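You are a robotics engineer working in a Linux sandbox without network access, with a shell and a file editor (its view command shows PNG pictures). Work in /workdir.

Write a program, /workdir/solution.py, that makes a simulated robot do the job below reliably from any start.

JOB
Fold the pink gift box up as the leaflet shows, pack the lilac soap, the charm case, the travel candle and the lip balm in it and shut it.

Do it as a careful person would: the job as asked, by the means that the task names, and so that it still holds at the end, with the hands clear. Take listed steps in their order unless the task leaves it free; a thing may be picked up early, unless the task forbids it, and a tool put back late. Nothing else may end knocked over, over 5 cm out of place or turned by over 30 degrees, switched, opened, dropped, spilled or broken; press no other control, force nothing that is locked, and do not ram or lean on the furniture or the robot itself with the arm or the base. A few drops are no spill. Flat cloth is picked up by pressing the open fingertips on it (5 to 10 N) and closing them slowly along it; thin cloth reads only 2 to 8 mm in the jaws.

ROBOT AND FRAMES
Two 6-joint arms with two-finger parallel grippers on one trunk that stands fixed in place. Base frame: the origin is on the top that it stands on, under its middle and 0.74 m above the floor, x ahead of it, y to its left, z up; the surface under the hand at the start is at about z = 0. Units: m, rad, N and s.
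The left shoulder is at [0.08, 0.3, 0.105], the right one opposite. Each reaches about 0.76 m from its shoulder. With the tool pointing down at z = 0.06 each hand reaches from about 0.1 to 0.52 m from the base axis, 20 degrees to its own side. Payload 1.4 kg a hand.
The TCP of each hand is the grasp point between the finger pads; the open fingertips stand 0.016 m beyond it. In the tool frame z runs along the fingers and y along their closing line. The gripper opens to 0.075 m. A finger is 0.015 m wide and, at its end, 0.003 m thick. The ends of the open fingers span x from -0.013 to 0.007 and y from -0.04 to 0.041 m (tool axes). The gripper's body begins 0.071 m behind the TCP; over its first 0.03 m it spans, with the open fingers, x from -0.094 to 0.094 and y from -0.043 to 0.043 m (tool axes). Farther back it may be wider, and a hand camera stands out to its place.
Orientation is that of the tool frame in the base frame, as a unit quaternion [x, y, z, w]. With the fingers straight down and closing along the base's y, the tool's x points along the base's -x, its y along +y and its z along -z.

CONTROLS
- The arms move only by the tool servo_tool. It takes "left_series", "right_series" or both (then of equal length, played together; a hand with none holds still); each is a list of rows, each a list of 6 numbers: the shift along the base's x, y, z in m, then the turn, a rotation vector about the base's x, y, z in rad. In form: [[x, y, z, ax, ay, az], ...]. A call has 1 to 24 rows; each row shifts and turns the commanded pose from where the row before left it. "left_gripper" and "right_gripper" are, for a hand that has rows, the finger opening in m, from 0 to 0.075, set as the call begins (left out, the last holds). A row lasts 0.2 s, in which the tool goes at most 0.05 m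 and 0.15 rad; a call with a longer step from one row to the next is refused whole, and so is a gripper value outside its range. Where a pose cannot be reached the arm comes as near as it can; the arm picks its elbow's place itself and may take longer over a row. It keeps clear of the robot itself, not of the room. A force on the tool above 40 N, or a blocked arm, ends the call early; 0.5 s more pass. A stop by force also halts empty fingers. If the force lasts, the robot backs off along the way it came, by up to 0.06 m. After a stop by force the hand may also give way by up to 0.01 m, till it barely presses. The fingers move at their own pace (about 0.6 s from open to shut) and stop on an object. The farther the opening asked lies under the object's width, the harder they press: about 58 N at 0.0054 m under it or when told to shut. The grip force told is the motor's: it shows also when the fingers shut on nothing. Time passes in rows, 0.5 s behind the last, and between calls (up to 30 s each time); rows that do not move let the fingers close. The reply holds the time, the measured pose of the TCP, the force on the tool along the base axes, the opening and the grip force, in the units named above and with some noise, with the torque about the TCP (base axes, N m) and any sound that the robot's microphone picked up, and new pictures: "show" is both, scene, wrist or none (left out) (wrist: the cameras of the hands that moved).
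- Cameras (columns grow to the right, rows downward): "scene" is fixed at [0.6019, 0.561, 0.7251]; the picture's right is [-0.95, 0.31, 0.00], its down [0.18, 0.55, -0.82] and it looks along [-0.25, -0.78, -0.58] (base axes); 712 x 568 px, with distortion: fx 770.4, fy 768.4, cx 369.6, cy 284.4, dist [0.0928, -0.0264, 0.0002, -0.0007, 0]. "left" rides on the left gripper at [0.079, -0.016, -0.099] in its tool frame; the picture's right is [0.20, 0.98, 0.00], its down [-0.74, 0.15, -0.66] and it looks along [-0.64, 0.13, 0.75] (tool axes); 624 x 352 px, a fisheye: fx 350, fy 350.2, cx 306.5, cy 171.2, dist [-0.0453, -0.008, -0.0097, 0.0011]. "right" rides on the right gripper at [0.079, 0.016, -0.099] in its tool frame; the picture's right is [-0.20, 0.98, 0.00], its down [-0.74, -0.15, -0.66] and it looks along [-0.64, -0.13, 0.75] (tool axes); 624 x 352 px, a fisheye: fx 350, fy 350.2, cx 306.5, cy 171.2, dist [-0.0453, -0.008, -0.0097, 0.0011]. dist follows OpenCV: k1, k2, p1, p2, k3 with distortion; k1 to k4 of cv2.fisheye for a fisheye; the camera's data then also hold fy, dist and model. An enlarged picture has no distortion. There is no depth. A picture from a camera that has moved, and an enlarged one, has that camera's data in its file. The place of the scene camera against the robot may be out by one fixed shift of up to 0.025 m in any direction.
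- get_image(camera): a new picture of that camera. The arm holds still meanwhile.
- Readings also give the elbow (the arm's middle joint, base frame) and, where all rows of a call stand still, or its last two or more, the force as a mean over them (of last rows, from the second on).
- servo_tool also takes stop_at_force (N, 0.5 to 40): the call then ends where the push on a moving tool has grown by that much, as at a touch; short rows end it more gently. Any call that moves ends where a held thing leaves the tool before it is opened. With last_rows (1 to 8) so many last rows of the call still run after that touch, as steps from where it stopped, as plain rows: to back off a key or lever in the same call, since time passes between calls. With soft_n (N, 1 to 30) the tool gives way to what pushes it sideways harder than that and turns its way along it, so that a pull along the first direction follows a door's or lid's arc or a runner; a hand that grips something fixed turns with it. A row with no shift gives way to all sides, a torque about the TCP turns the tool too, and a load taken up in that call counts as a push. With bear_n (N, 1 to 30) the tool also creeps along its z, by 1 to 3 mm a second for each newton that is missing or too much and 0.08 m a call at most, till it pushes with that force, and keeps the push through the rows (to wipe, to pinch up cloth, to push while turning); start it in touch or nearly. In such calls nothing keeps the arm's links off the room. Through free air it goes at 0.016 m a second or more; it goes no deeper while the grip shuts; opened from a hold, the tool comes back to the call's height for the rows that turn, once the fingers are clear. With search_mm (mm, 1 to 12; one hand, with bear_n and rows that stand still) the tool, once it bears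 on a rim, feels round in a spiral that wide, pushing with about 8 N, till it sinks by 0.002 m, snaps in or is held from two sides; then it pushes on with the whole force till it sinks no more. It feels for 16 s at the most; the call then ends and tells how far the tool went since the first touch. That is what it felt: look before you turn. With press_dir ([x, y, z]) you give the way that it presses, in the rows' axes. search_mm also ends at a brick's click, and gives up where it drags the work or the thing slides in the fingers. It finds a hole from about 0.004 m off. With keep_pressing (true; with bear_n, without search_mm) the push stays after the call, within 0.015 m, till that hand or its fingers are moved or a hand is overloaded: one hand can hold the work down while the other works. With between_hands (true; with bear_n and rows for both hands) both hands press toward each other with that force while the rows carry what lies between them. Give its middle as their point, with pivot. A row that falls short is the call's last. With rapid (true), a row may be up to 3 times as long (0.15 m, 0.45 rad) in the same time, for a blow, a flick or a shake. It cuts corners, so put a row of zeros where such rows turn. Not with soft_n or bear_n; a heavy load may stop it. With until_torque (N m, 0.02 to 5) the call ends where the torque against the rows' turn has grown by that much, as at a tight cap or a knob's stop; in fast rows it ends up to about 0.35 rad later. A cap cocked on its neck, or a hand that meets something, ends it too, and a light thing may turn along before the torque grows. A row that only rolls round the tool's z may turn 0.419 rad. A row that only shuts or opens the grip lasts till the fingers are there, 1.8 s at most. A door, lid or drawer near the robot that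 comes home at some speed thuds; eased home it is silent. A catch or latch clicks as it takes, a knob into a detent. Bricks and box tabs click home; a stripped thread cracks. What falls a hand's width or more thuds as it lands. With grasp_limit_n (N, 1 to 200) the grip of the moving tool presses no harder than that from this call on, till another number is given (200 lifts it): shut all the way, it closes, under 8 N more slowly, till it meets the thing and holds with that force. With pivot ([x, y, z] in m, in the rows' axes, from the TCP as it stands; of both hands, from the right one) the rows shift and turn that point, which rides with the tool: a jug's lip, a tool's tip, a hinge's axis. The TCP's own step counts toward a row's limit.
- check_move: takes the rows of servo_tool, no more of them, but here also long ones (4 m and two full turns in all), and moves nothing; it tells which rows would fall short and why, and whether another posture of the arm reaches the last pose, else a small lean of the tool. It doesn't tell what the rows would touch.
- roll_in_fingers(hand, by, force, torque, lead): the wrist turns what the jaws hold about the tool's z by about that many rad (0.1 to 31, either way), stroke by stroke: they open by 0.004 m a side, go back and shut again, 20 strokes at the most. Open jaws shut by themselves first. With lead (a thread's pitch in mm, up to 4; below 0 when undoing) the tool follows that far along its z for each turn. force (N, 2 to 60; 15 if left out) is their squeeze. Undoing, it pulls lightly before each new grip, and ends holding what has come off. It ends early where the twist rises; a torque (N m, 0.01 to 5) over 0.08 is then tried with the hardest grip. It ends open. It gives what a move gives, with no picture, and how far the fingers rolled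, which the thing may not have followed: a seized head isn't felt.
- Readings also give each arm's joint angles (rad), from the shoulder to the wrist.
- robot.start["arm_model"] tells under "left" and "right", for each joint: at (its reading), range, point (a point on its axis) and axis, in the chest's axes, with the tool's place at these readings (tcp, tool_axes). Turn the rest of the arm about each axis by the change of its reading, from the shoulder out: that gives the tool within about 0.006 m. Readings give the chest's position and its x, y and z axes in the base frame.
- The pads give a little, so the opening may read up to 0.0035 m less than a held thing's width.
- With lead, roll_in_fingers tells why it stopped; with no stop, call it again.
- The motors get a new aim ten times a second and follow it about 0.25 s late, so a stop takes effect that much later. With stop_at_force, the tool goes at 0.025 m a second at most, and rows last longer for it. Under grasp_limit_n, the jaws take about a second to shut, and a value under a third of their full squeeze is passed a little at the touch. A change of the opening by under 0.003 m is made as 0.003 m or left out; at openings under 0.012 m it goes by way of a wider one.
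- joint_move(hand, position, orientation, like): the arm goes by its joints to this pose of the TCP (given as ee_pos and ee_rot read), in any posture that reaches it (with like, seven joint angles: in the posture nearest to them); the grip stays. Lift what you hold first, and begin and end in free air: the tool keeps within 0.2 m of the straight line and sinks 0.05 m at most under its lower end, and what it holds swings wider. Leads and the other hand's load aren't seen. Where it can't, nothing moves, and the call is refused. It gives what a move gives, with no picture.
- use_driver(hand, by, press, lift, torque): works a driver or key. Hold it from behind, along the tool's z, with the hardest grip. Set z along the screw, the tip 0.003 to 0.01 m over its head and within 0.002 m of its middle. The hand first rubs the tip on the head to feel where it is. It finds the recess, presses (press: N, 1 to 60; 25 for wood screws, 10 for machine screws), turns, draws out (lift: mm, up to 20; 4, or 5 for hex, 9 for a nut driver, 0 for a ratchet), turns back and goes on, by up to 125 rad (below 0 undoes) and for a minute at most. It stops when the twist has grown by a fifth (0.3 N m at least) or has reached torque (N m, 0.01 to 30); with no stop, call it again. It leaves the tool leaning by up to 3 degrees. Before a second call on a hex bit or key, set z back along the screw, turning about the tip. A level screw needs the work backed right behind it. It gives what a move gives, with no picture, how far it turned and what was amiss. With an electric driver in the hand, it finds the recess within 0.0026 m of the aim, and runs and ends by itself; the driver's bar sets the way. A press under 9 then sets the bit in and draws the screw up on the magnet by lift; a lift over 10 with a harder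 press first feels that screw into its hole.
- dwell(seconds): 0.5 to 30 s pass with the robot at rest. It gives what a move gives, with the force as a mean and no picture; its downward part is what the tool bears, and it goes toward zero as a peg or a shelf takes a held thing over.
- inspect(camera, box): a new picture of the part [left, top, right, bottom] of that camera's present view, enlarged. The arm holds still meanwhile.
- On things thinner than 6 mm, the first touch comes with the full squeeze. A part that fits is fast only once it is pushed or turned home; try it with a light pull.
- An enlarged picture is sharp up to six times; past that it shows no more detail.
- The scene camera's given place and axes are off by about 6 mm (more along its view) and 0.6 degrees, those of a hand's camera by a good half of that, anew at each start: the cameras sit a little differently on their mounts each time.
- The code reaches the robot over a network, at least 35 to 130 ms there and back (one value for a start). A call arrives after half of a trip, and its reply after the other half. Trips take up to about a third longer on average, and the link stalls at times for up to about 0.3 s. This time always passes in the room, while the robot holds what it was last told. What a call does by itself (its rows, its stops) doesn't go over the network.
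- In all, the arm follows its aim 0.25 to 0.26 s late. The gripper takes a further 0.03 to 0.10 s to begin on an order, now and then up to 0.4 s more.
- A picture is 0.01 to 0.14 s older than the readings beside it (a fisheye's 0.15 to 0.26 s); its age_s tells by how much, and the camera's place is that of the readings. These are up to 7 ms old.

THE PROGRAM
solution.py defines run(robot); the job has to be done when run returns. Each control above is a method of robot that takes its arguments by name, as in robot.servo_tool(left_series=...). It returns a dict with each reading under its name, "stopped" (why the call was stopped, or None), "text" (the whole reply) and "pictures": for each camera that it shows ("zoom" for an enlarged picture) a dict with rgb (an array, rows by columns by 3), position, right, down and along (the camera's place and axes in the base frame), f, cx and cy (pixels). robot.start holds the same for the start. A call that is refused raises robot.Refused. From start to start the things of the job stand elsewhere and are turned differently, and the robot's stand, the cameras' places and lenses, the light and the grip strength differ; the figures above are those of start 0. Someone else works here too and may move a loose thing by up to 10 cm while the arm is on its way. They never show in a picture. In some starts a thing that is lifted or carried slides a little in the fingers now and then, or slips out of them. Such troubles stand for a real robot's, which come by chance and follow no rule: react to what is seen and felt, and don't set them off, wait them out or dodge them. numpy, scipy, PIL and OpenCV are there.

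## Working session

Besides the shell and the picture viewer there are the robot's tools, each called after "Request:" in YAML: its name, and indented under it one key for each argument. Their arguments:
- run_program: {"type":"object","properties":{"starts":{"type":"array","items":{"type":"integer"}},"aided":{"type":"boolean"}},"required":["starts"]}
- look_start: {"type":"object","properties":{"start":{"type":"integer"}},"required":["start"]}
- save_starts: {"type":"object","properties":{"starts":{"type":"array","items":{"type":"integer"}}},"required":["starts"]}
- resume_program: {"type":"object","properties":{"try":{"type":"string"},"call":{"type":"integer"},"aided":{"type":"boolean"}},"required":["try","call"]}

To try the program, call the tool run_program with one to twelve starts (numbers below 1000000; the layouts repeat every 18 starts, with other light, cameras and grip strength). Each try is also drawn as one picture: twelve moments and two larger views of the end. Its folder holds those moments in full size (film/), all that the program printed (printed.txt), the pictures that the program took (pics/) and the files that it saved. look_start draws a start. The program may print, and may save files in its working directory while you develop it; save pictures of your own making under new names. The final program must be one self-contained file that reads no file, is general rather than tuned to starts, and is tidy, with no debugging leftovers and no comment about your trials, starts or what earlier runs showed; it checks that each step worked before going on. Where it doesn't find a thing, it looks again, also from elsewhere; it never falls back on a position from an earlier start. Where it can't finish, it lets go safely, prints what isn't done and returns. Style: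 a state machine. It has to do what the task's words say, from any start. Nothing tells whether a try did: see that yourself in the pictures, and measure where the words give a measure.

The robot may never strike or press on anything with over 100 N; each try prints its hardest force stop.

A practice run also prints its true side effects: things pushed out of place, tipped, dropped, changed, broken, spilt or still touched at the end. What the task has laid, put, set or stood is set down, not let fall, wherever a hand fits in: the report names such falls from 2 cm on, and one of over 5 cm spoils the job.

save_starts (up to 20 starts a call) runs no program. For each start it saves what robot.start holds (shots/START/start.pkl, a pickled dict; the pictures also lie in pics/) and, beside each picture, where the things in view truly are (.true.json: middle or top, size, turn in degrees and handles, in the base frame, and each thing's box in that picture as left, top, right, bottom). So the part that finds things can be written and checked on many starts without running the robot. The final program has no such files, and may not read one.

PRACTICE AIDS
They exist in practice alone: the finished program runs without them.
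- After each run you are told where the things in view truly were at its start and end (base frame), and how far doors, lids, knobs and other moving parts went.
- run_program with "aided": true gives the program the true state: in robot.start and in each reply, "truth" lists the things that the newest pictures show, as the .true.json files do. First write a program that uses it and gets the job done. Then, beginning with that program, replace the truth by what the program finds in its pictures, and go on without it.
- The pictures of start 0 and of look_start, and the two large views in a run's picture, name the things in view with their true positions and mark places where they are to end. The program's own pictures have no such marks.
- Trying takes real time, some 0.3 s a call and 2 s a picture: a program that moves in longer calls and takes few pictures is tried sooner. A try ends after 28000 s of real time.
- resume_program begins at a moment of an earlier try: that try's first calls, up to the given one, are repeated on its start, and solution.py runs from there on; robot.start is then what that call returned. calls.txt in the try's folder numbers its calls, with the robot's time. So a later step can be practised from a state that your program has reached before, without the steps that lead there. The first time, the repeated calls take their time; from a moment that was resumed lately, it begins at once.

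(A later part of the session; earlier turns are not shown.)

```bash
cd /workdir && cat src/x_base.py src/y_truth.py src/z_dev.py mkdev out ed.py dry.py
```

```text
import numpy as np, cv2, pickle
from scipy.spatial.transform import Rotation as Rot
np.set_printoptions(precision=4,suppress=True,linewidth=170)
SIDE={'left':1.0,'right':-1.0}
LIM=np.array([[-2.58,2.58],[-1.536,2.059],[0.035,3.054],[-1.536,1.536],[-1.536,1.536],[-2.059,2.059]])
def rx(a): return Rot.from_rotvec([a,0,0]).as_matrix()
def ry(a): return Rot.from_rotvec([0,a,0]).as_matrix()
def rz(a): return Rot.from_rotvec([0,0,a]).as_matrix()
def wrap(a): return (a+np.pi)%(2*np.pi)-np.pi
def unit(v):
    v=np.asarray(v,float); return v/np.linalg.norm(v)
def V(*a): return np.array(a,float)
rad=np.radians; deg=np.degrees
DOWN=np.diag([-1.,1,-1])
R0=np.array([[0,0,1],[0,1,0],[-1,0,0.]])
def ik(hand,p,R):
    w=p-0.044*R[:,0]-0.1663*R[:,2]-V(0.06,0.3*SIDE[hand],0.105)
    q1=np.arctan2(w[1],w[0]); M=rz(-q1)@R@R0.T
    yaw=np.arcsin(np.clip(M[1,0],-1,1)); pit=np.arctan2(-M[2,0],M[0,0]); roll=np.arctan2(-M[1,2],M[1,1])
    if pit<-1.5: pit+=2*np.pi
    r=np.hypot(w[0],w[1])-0.02-0.074*np.cos(pit); z=w[2]+0.074*np.sin(pit)
    a,b=0.264,np.hypot(0.245,0.06); d=np.hypot(r,z)
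    e=np.arccos(np.clip((d*d-a*a-b*b)/(2*a*b),-1,1))
    q2=np.arctan2(r,z)-np.arctan2(b*np.sin(e),a+b*np.cos(e))
    q3=e+np.arctan2(0.06,0.245)
    q4=pit-(q2+q3-np.pi/2)
    q=V(q1,q2,q3,q4,yaw,roll)
    m=min(np.min(q-LIM[:,0]),np.min(LIM[:,1]-q),(a+b-0.005-d)*5)
    return q,m
def fk(hand,q):
    R=rz(q[0]); p=V(0.06,0.3*SIDE[hand],0.105)+R@V(0.02,0,0); P=[p]
    R=R@ry(q[1]); p=p+R@V(0,0,0.264); P.append(p)
    R=R@ry(q[2]-np.pi/2); p=p+R@V(0.245,0,0.06); P.append(p)
    R=R@ry(q[3]); p=p+R@V(0.074,0,0); P.append(p)
    R=R@rz(q[4])@rx(q[5]); p=p+R@V(0.1663,0,-0.044)
    return p,R@R0,P
def myq(hand,j):
    s=-SIDE[hand]
    return V(s*j[0],j[1],j[3],j[4],-s*(j[5]-np.pi/2),s*j[6])
def frame(z,x):
    z=unit(z); x=unit(np.asarray(x,float)-z*(z@x)); return np.stack([x,np.cross(z,x),z],1)
class Bot:
    def __init__(s,robot):
        s.r=robot; s.last=robot.start; s.n=0; s.log=[]; s.T={}
        if 'left_ee_pos' not in s.last: s.last=robot.dwell(seconds=0.5); s.n+=1
        s.cmd={h:s.pose(h) for h in SIDE}; s.upd(s.last)
    def upd(s,r):
        for t in r.get('truth') or []: s.T[t['name'].replace('pink gift box ','')]=t
    def pose(s,h): return np.array(s.last[h+'_ee_pos']),Rot.from_quat(s.last[h+'_ee_rot']).as_matrix()
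    def force(s,h): return np.array(s.last[h+'_wrist_force'])
    def call(s,name,**k):
        r=getattr(s.r,name)(**k); s.n+=1; s.upd(r)
        if 'left_ee_pos' in r: s.last=r
        s.log.append((s.n,name,k,{a:b for a,b in r.items() if a!='pictures'},dict(s.cmd)))
        if r.get('stopped'): print('  !! stopped',s.n,r['stopped'])
        if name in('servo_tool','dwell','joint_move'):
            for l in r['text'].split('\n'):
                if not any(w in l[:22] for w in ('clock','ee_pos','ee_rot','wrist_force','moment','grip_width','grasp_force','joint angles','elbow:','chest','joints allow','mean force','stops so far','stopped in')): print('  >>',s.n,l)
        return r
    def save(s): pickle.dump(s.log,open('log.pkl','wb'))
    def pic(s,c): return s.call('get_image',camera=c)['pictures'][c]
    def zoom(s,c,box): return s.call('inspect',camera=c,box=[int(x) for x in box])['pictures']['zoom']
    def zoomat(s,P,half):
        p=s.scene; d=np.asarray(P)-p['position']; z=d@p['along']
        u=p['f']*(d@p['right'])/z+p['cx']; v=p['f']*(d@p['down'])/z+p['cy']; w=half*p['f']/z
        return s.zoom('scene',[max(0,u-w),max(0,v-w*.8),min(712,u+w),min(568,v+w*.8)])
    def path(s,step=0.03,turn=0.14,grip=None,tail=0,kw={},**ways):
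        """ways: hand -> list of (p,R) (equal length)"""
        cur={h:s.cmd[h] for h in ways}; rows={h:[] for h in ways}
        for i in range(len(next(iter(ways.values())))):
            d={}
            for h in ways:
                p,R=ways[h][i]; R=cur[h][1] if R is None else R; p=np.asarray(p,float)
                d[h]=np.r_[p-cur[h][0],Rot.from_matrix(R@cur[h][1].T).as_rotvec()]; cur[h]=(p,R)
            n=max(1,int(np.ceil(max(max(np.linalg.norm(v[:3])/step,np.linalg.norm(v[3:])/turn) for v in d.values()))))
            for h in ways: rows[h]+=[(d[h]/n).tolist()]*n
        for h in ways: rows[h]+=[[0.]*6]*tail
        N=len(rows[h]); s.cmd.update(cur)
        for i in range(0,N,24):
            k={h+'_series':rows[h][i:i+24] for h in ways}
            if grip and i==0: k.update({h+'_gripper':g for h,g in grip.items()})
            r=s.call('servo_tool',**k,**kw)
            if r['stopped'] or 'out of reach' in r['text']:
                for h in ways: s.cmd[h]=s.pose(h)
                break
        return r
    def go(s,h,p,R=None,grip=None,**k):
        return s.path(grip=None if grip is None else {h:grip},**{h:[(p,R)]},**k)
    def rep(s,h,tag=''):
        p,R=s.pose(h)
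        print(s.n,tag,h,'pos',p,'err',((p-s.cmd[h][0])*1e3).round(1),deg(Rot.from_matrix(R@s.cmd[h][1].T).as_rotvec()).round(1),'F',s.force(h),'w',s.last[h+'_grip_width'])
    def angles(s):
        b=s.T.get('pink gift box')
        print('   box',b and (b['centre'],b['yaw'],b['tilt']),{''.join(w[0] for w in n.split()):t['now'] for n,t in s.T.items() if 'now' in t and abs(t['now'])>0.4})
import builtins
_f=open('out.txt','w')
def print(*a): builtins.print(*a,file=_f,flush=True)
def touch(b,h,f=2.5,n=16,d=0.003):
    for i in range(n):
        z=b.pose(h)[0][2]; b.go(h,b.cmd[h][0]-V(0,0,d))
        if b.force(h)[2]>f and z-b.pose(h)[0][2]<0.6*d: break
    return b.pose(h)[0][2]
KP=V(80,80,80,10,10,10)
def jac(h,q):
    p,R,_=fk(h,q); J=np.zeros((6,6))
    for i in range(6):
        d=np.zeros(6); d[i]=1e-6; p2,R2,_=fk(h,q+d); J[:3,i]=(p2-p)/1e-6; J[3:,i]=Rot.from_matrix(R2@R.T).as_rotvec()/1e-6
    return J
def push(h,pose,F):
    q=ik(h,*pose)[0]; return fk(h,q+jac(h,q)[:3].T@np.asarray(F,float)/KP)[:2]
def settle(b,h,p,R,tol=0.0015,n=3):
    for i in range(n):
        e=p-b.pose(h)[0]
        if np.linalg.norm(e)<tol: break
        b.go(h,b.cmd[h][0]+e)
def box(b): return V(*b.T['pink gift box']['centre'][:2],0),rz(rad(b.T['pink gift box']['yaw']-90))
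def jmove(b,grip=None,tail=0,**Q):
    q0={h:ik(h,*b.cmd[h])[0] for h in Q}
    n=max(1,int(np.ceil(max(np.abs(Q[h]-q0[h]).sum() for h in Q)/0.25)))
    return b.path(step=0.048,grip=grip,tail=tail,**{h:[fk(h,q0[h]+(Q[h]-q0[h])*t)[:2] for t in np.linspace(0,1,n+1)[1:]] for h in Q})
def mir(h,q): s=SIDE[h]; return V(*q)*V(s,1,1,1,s,s)
np.set_printoptions(precision=4,suppress=True,linewidth=190)
NAMES={'front wall':'front','wall top':'top','inner wall':'inner','back wall':'back','lid':'lid','lid flap':'tuck'}
for _a,_t in (('right','+'),('left','-')): NAMES.update({_a+' side':'side'+_t,_a+' front ear':'front ear'+_t,_a+' back ear':'back ear'+_t,_a+' lid wing':'wing'+_t})
SHORT={n:(''.join(w[0] for w in n.split())+n[-1] if n[-1] in '+-' else n[:2]) for n in CREASES}
def truebox(things,old=None):
    T={t['name'].replace('pink gift box ',''):t for t in things}
    ang={**(old.angles if old else {}),**{NAMES[n]:x['now'] for n,x in T.items() if n in NAMES}}
    m=Box(np.eye(4),ang); A=[];B=[]
    for n,x in T.items():
        if n in NAMES:
            c=PANELS[NAMES[n]].parent; ok=True
            while c!='base': ok&=c in [NAMES[k] for k in T if k in NAMES]; c=PANELS[c].parent
            if ok:
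                p,ax=m.hinge(NAMES[n]); A+=[p+ax*.04,p-ax*.04]; B+=[x['pivot']+vec(*x['axis'])*.04,x['pivot']-vec(*x['axis'])*.04]
    if len(A)<4:
        t=T.get('pink gift box')
        return Box(lying(*t['centre'][:2],t['yaw']-90),ang) if t else old and old.folded(ang)
    A=np.array(A);B=np.array(B); R=Rotation.align_vectors(B-B.mean(0),A-A.mean(0))[0].as_matrix(); c=B.mean(0)-R@A.mean(0)
    for child,par in (('lid','back'),('lid flap','lid'),('wall top','front')):
        if child in T and par not in [NAMES[k] for k in T if k in NAMES]:
            p=apply(invert(Box(pose(c,R),ang).frames[PANELS[par].parent]),vec(*T[child]['pivot']))-PANELS[par].hinge
            ang[par]=deg(np.arctan2(p[2],p@PANELS[par].outward))
    if R[2,2]>0.99993 and c[2]<0.0028: return Box(lying(c[0],c[1],bearing(R[:,0])),ang)
    return Box(pose(c,R),ang)
def boxstr(b,th=2.5):
    if b is not None and b.angles["tuck"]>10: b=b.folded({n:0 for n in ("front","top","inner","side+","side-","front ear+","front ear-") if 74<b.angles[n]<106})
    if b is None: return 'none'
    R=b.place[:3,:3]; s='(%d,%d,%d) h%.0f'%(*np.round(b.centre*1e3),b.heading)
    if R[2,2]<0.9999: s+=' nose%+.0f roll%+.0f'%(deg(np.arcsin(R[2,0])),deg(np.arcsin(R[2,1])))
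    return s+' '+' '.join('%s%s%.0f'%(SHORT[n],'' if n[-1] in '+-' and a>0 else '=',a) for n,a in b.angles.items() if abs(a)>th)
import zlib,builtins,pickle,base64,traceback,time
_f=open('out.txt','w')
def say(*a): builtins.print(*a,file=_f,flush=True)
class Spy:
    def __init__(s,r): s.r=r; s.start=r.start; s.Refused=r.Refused; s.n=0; s.log=[]; s.true=None; s.T={}; s.clock=0; s.see(r.start); s.npic=0
    def see(s,r):
        if r.get('truth'):
            s.true=truebox(r['truth'],s.true); s.T.update({t['name']:t for t in r['truth']})
        s.clock=r.get('clock',s.clock)
    def __getattr__(s,name):
        def call(**k):
            r=getattr(s.r,name)(**k); s.n+=1; s.see(r); s.npic+=name in('get_image','inspect')
            s.log.append((s.n,name,k,{'where':[(f.name,f.lineno) for f in traceback.extract_stack() if f.filename==run.__code__.co_filename][:-1],**{a:b for a,b in r.items() if a!='pictures'}}))
            if name in('servo_tool','dwell'):
                for l in r['text'].split('\n'):
                    if not any(w in l[:22] for w in ('clock','ee_pos','ee_rot','wrist_force','moment','grip_width','grasp_force','joint angles','elbow:','chest','joints allow','mean force','stops so far','stopped in')): say('  >>',s.n,l[-120:])
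            return r
        return call
def plain(b): return b and (b.place,b.angles)
def gap(b,t):
    d=difference(t.place,b.place); return '%+.0f %+.0f %+.1f'%(d[0]*1e3,d[1]*1e3,deg(d[5]))+''.join(' %s %.0f/%.0f'%(SHORT[n],b.angles[n],t.angles[n]) for n in CREASES if abs(b.angles[n]-t.angles[n])>9)
class Dev(Job):
    def __init__(s,robot):
        super().__init__(robot); s.looks=[]; s.snaps=[]; s.scene=None; s.pics={}; t=s.tracker; observe=t.observe
        def watched(views,span,swing):
            s.looks.append(dict(n=s.robot.n,pics=[v.number for v in views],span=span,swing=swing,loose=set(t.loose),guess=plain(t.box),true=plain(s.robot.true),errors=t.errors.copy(),spread=t.spread.copy(),state=s.state))
            q=observe(views,span,swing); s.looks[-1].update(q=q,found=plain(t.box))
            if s.robot.true: say('  . look',s.robot.n,''.join(v.name[0] for v in views),'q%.2f'%q,gap(t.box,s.robot.true))
            return q
        t.observe=watched
    def picture(s,c):
        v=super().picture(c); v.number=s.robot.npic-1; s.pics[v.number]=dict(n=s.robot.n,cam=c,joints=v.joints,balance=v.balance,camera=v.camera,T={n:t for n,t in s.robot.T.items() if n in GIFTS}); return v
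    def note(s,tag=''):
        r=s.arms.reply
        say('  ',s.robot.n,tag,boxstr(s.robot.true),'| w %.1f %.1f'%(r['left_grip_width']*1e3,r['right_grip_width']*1e3),'F',*[np.round(r[h+'_wrist_force']).astype(int).tolist() for h in HANDS])
    def zoom(s,half=0.16,P=(0,0,0.02)):
        s.scene=s.scene or s.picture('scene'); P=apply((s.robot.true or s.box).place,vec(*P)); c=s.scene.project(P); w=half*s.scene.lens['f']/norm(P-s.scene.eye)
        b=[int(x) for x in (max(0,c[0]-w),max(0,c[1]-w*.8),min(712,c[0]+w),min(568,c[1]+w*.8))]
        if b[2]-b[0]>30 and b[3]-b[1]>30: s.robot.inspect(camera='scene',box=b)
    def gifterr(s,n):
        t=s.robot.T.get(n); return n[:5]+(' none' if n not in s.gifts else ' ?' if not t else ' %s'%np.round((s.gifts[n][:2,3]-t['centre'][:2])*1e3).astype(int).tolist())
    def note_gifts(s,views,names,in_box=False):
        super().note_gifts(views,names,in_box); say('  . gifts',*map(s.gifterr,names))
    def carry(s,name,*a):
        super().carry(name,*a); say('  . put',s.gifterr(name),s.gifts[name][:2,3].round(2),s.robot.true and name in s.robot.T and ((apply(invert(s.robot.true.place),vec(*s.robot.T[name]['centre']))[:2]-SLOTS[name][:2])*1e3).round())
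    def pick(s,view,name,lean,source):
        super().pick(view,name,lean,source); say('  . pick',view.name[0],lean,'level %.0f'%(s.load[3][2,3]*1e3))
    def snap(s):
        t=s.tracker
        s.snaps.append((s.robot.n,pickle.dumps({**{k:v for k,v in s.__dict__.items() if k not in('robot','tracker','arms','looks','snaps','scene','pics','trouble','views')},'aim':dict(s.arms.aim),'clicks':s.arms.clicks,'locked':t.locked,'squeeze':dict(s.arms.squeeze),'bounds':s.arms.bounds,'errors':t.errors,'spread':t.spread,'box':plain(s.box),'true':plain(s.robot.true),'T':s.robot.T})))
    def step(s):
        s.snap()
        if s.state==LAST or s.robot.clock>float(OPT.get('until',1e9)): raise KeyboardInterrupt
        say('==',s.state,s.robot.n,'t%.0f'%s.robot.clock,boxstr(s.robot.true)); return super().step()
    def recover(s):
        say('!! TROUBLE',s.trouble,[f.name for f in traceback.extract_tb(s.trouble.__traceback__)][1:]); s.note(); s.zoom()
        s.troubles=getattr(s,'troubles',0)+1
        if s.troubles>int(OPT.get('troubles',4)): raise KeyboardInterrupt
        return super().recover()
def run(robot):
    spy=Spy(robot); j=Dev(spy)
    if SNAP:
        _,n,b=min(SNAP,key=lambda x:abs(x[0]+0.6-spy.clock)); spy.n+=n; spy.log=[(spy.n,*spy.log[0][1:])]; say('resumed',n,spy.clock)
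        d=pickle.loads(zlib.decompress(base64.b64decode(b))); j.arms.bounds=d.pop('bounds',(-1,1)); j.arms.aim=d.pop('aim'); j.arms.clicks=d.pop('clicks'); j.tracker.locked=d.pop('locked',{**LOCKED,'front':89.3} if j.arms.clicks else {}); j.arms.squeeze=d.pop('squeeze',dict.fromkeys(HANDS,0)); j.tracker.errors=d.pop('errors'); j.tracker.spread=d.pop('spread'); j.tracker.box=Box(*d.pop('box')); t=d.pop('true'); spy.true=t and Box(*t); spy.T=d.pop('T'); j.__dict__.update(d)
        j.state=FIRST or j.state; j.troubles=0
    try: j.work()
    except KeyboardInterrupt: pass
    except Exception: say('!! CRASH',traceback.format_exc(-4)[-900:])
    j.snap(); say('== END',j.state,spy.n,'t%.0f'%spy.clock,boxstr(spy.true))
    try: j.zoom()
    finally: pickle.dump(dict(log=spy.log,looks=j.looks,snaps=j.snaps,pics=j.pics),open('log.pkl','wb'))
#!/usr/bin/env python3
"""mkdev [last=STATE] [from=RUN:STATE[:k],...] [first=STATE] [extra=file]"""
import sys,glob,pickle,base64,py_compile,zlib
o=dict(a.split('=') for a in sys.argv[1:]); snaps=[]
for spec in filter(None,o.get('from','').split(',')):
    r,st,*k=spec.split(':')
    for d in sorted(glob.glob(f'/workdir/runs/{r}' + ('' if '_start' in r else '*'))):
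        L=pickle.load(open(d+'/log.pkl','rb')); c=[(n,b) for n,b in L['snaps'] if pickle.loads(b)['state']==st]; i=int(k[0]) if k else 0
        if len(c)<=i or not c: continue
        n,b=c[i]; e=[e[3] for e in L['log'] if e[0]<=n and 'clock' in e[3]][-1]
        snaps.append((e['clock'],n,base64.b64encode(zlib.compress(b)).decode())); print('resume',d.split('/')[-1],'call',n,'clock',e['clock'])
s=''.join(open(f).read() for f in sorted(glob.glob('/workdir/src/[a-h]*_*.py'))+['/workdir/src/y_truth.py'])
s+=f"FIRST={o.get('first')!r}; LAST={o.get('last')!r}; SNAP={snaps!r}; OPT={o!r}\n"+open('/workdir/src/z_dev.py').read()
if 'extra' in o: s+=open(o['extra']).read()
open('/workdir/solution.py','w').write(s); py_compile.compile('/workdir/solution.py',doraise=True)
#!/bin/bash
# out [run] [start] [grep]
r=${1:-.}; [ $r = . ] && r=$(ls /workdir/runs|tail -1|cut -c1-3)
for d in /workdir/runs/${r}_start${2:-*}; do echo "#### $(basename $d)"; grep -E "${3:-.}" $d/out.txt | cut -c1-170; done
def edit(f,*pairs):
    p='/workdir/src/'+f; s=open(p).read()
    for a,b in zip(pairs[::2],pairs[1::2]):
        if isinstance(a,tuple): i=s.index(a[0]); j=s.index(a[1],i) if a[1] else len(s); s=s[:i]+b+s[j:]
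        else: assert s.count(a)==1,(f,a,s.count(a)); s=s.replace(a,b)
    open(p,'w').write(s)
# kinematic dry run of solution.py (dev build): python3 dry.py [start]
import sys,os,numpy as np; sys.path.insert(0,'/workdir'); from util import load,truth
os.chdir('/workdir/tmp'); G={}; exec(compile(open('/workdir/solution.py').read(),'/workdir/solution.py','exec'),G); globals().update({k:v for k,v in G.items() if k[0]!='_'})
exec(open('/workdir/guard.py').read())
OWN={('motor','mast'):.062,('body','mast'):.045,('cam','mast'):.045,('wrist','mast'):.066,('motor','upper'):.094,('motor','foot'):.11,('body','upper'):.09,('body','foot'):.105,('cam','upper'):.065,('cam','foot'):.068}
st=int(sys.argv[1]) if len(sys.argv)>1 else 15
LOW=[]
class Fake:
    Refused=KeyError
    def __init__(s):
        s.start=load(st); s.start['truth']=list(truth(st).values()); s.t=0; s.w={h:.075 for h in HANDS}; s.low=9
        s.T={h:pose(s.start[h+'_ee_pos'],Rotation.from_quat(s.start[h+'_ee_rot']).as_matrix()) for h in HANDS}
        if SNAP: s.T={h:forward(h,q)[0] for h,q in pickle.loads(base64.b64decode(SNAP))['aim'].items()}; s.start.pop('truth')
    def rep(s):
        r=dict(stopped=None,text='clock',clock=s.t,heard='click')
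        for h in HANDS: r.update({h+'_ee_pos':s.T[h][:3,3],h+'_ee_rot':Rotation.from_matrix(s.T[h][:3,:3]).as_quat(),h+'_grip_width':max(s.w[h],.008),h+'_wrist_force':[0,0,0]})
        return r
    def dwell(s,seconds): s.t+=seconds; return s.rep()
    def get_image(s,camera): return dict(pictures=s.start['pictures'])
    def inspect(s,**k): return {}
    def servo_tool(s,**k):
        n=max(len(k.get(h+'_series',())) for h in HANDS); W={}
        for i in range(n):
            for h in HANDS:
                s.w[h]=k.get(h+'_gripper',s.w[h])
                if h+'_series' not in k: continue
                row=np.array(k[h+'_series'][i]); assert norm(row[:3])<=.05 and norm(row[3:])<=.15,row
                s.T[h]=motion(row,s.T[h][:3,3])@s.T[h]; q=inverse(h,s.T[h]); LOW.append((h,q,[f.name for f in traceback.extract_stack()[5:6]]))
                if apply(s.T[h],HAND_HULL[2:])[:,2].min()<-0.013 and traceback.extract_stack()[5].name!='lift_sides': W['low',h]=round(float(min(W.get(('low',h),9),apply(s.T[h],HAND_HULL[2:])[:,2].min())),3)
                if slack(q)<0.001: W['tight',h]=q.round(2)
                if room(h,q)<0.004: W[h,"room"]=round(min(float(room(h,q)),W.get((h,"room"),9)),3)
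                for kk,d in ():
                    if d<OWN[kk]: W[h,kk]=round(min(float(d),W.get((h,kk),9)),3)
            R=dict(motor=.04,body=.025,cam=.025,wrist=.05,fore=.04)
            for kk,d in dists(*[inverse(h,s.T[h]) for h in HANDS]).items():
                d=float(d-R[kk[0]]-R[kk[1]])
                if d<0.025: W[kk]=round(min(d,W.get(kk,9)),3)
        if W and (len(sys.argv)<4 or traceback.extract_stack()[5].name not in('roll_front','raise_front','lock_front')): G['say']('   warn',[f.name for f in traceback.extract_stack()[5:-3]],W)
        s.t+=.6+.2*n; return s.rep()
TR=truth(st); TB=truebox(TR.values()); EDGE=float(sys.argv[2]) if len(sys.argv)>2 else 0.42
if 'lilac soap' not in TR: TR['lilac soap']=dict(centre=[.2,-.2,.013],yaw=30)
G['Bench'].glance=lambda s,*h,**k:[]; Dev.zoom=Dev.note=lambda s,*a,**k:None; Tracker.observe=lambda s,*a:1; Tracker.locate=lambda s,v:s.expect(TB); G['front_edge']=lambda v:EDGE
y0=TB.centre[1]; bare=((CELLS[...,0]<EDGE)&(abs(CELLS[...,1]-y0)<0.65)).astype(np.uint8); G['bare_table']=lambda v:bare
def ng(s,v,names,in_box=False): s.gifts.update({n:pose((*TR[n]['centre'][:2],0),about(Z,TR[n]['yaw']+90)) for n in names if not in_box}); s.gifts.update(PUT)
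PUT={}; _c=Dev.carry
def cc(s,n,*a): _c(s,n,*a); PUT[n]=s.gifts[n]
Dev.carry=cc
Dev.note_gifts=ng; Dev.check_load=lambda s:None; Dev.sight=lambda s,h,n,p,t:p
_l=Arms.lower; Arms.lower=lambda s,h,t:_l(s,h,t)*0
if 'SEED' in os.environ:
    ti=Tracker.__init__
    def init(s):
        ti(s); g=np.random.default_rng(int(os.environ['SEED']))
        for k in (0,18): s.errors[k:k+6]=rad(g.normal(size=6)*vec(.6,.5,1.2,2.8,1.8,3.2))
    Tracker.__init__=init
if 'FERRY' in os.environ:
    _fe=Dev.ferry
    def fe(s,t):
        n,h,l,so=s.load; k=len(LOW); _fe(s,t); print(n,h,l,so[:2,3].round(2),round(bearing(so[:,0])),'->',t[:2,3].round(2),round(bearing(t[:,0])),' '.join('%d,%d,%d'%tuple(s.tracker.tool(h,q)[:3,3]*100) for _,q,_ in LOW[k::3]))
    Dev.ferry=fe
F=Fake(); G['run'](F); pickle.dump(LOW,open('low.pkl','wb'))
print(''.join(l for l in dict.fromkeys(open('out.txt')) if len(sys.argv)<4 and not l.startswith('  .') or l[:4] in('   w','!! T','!! C','== E')),end='')
```

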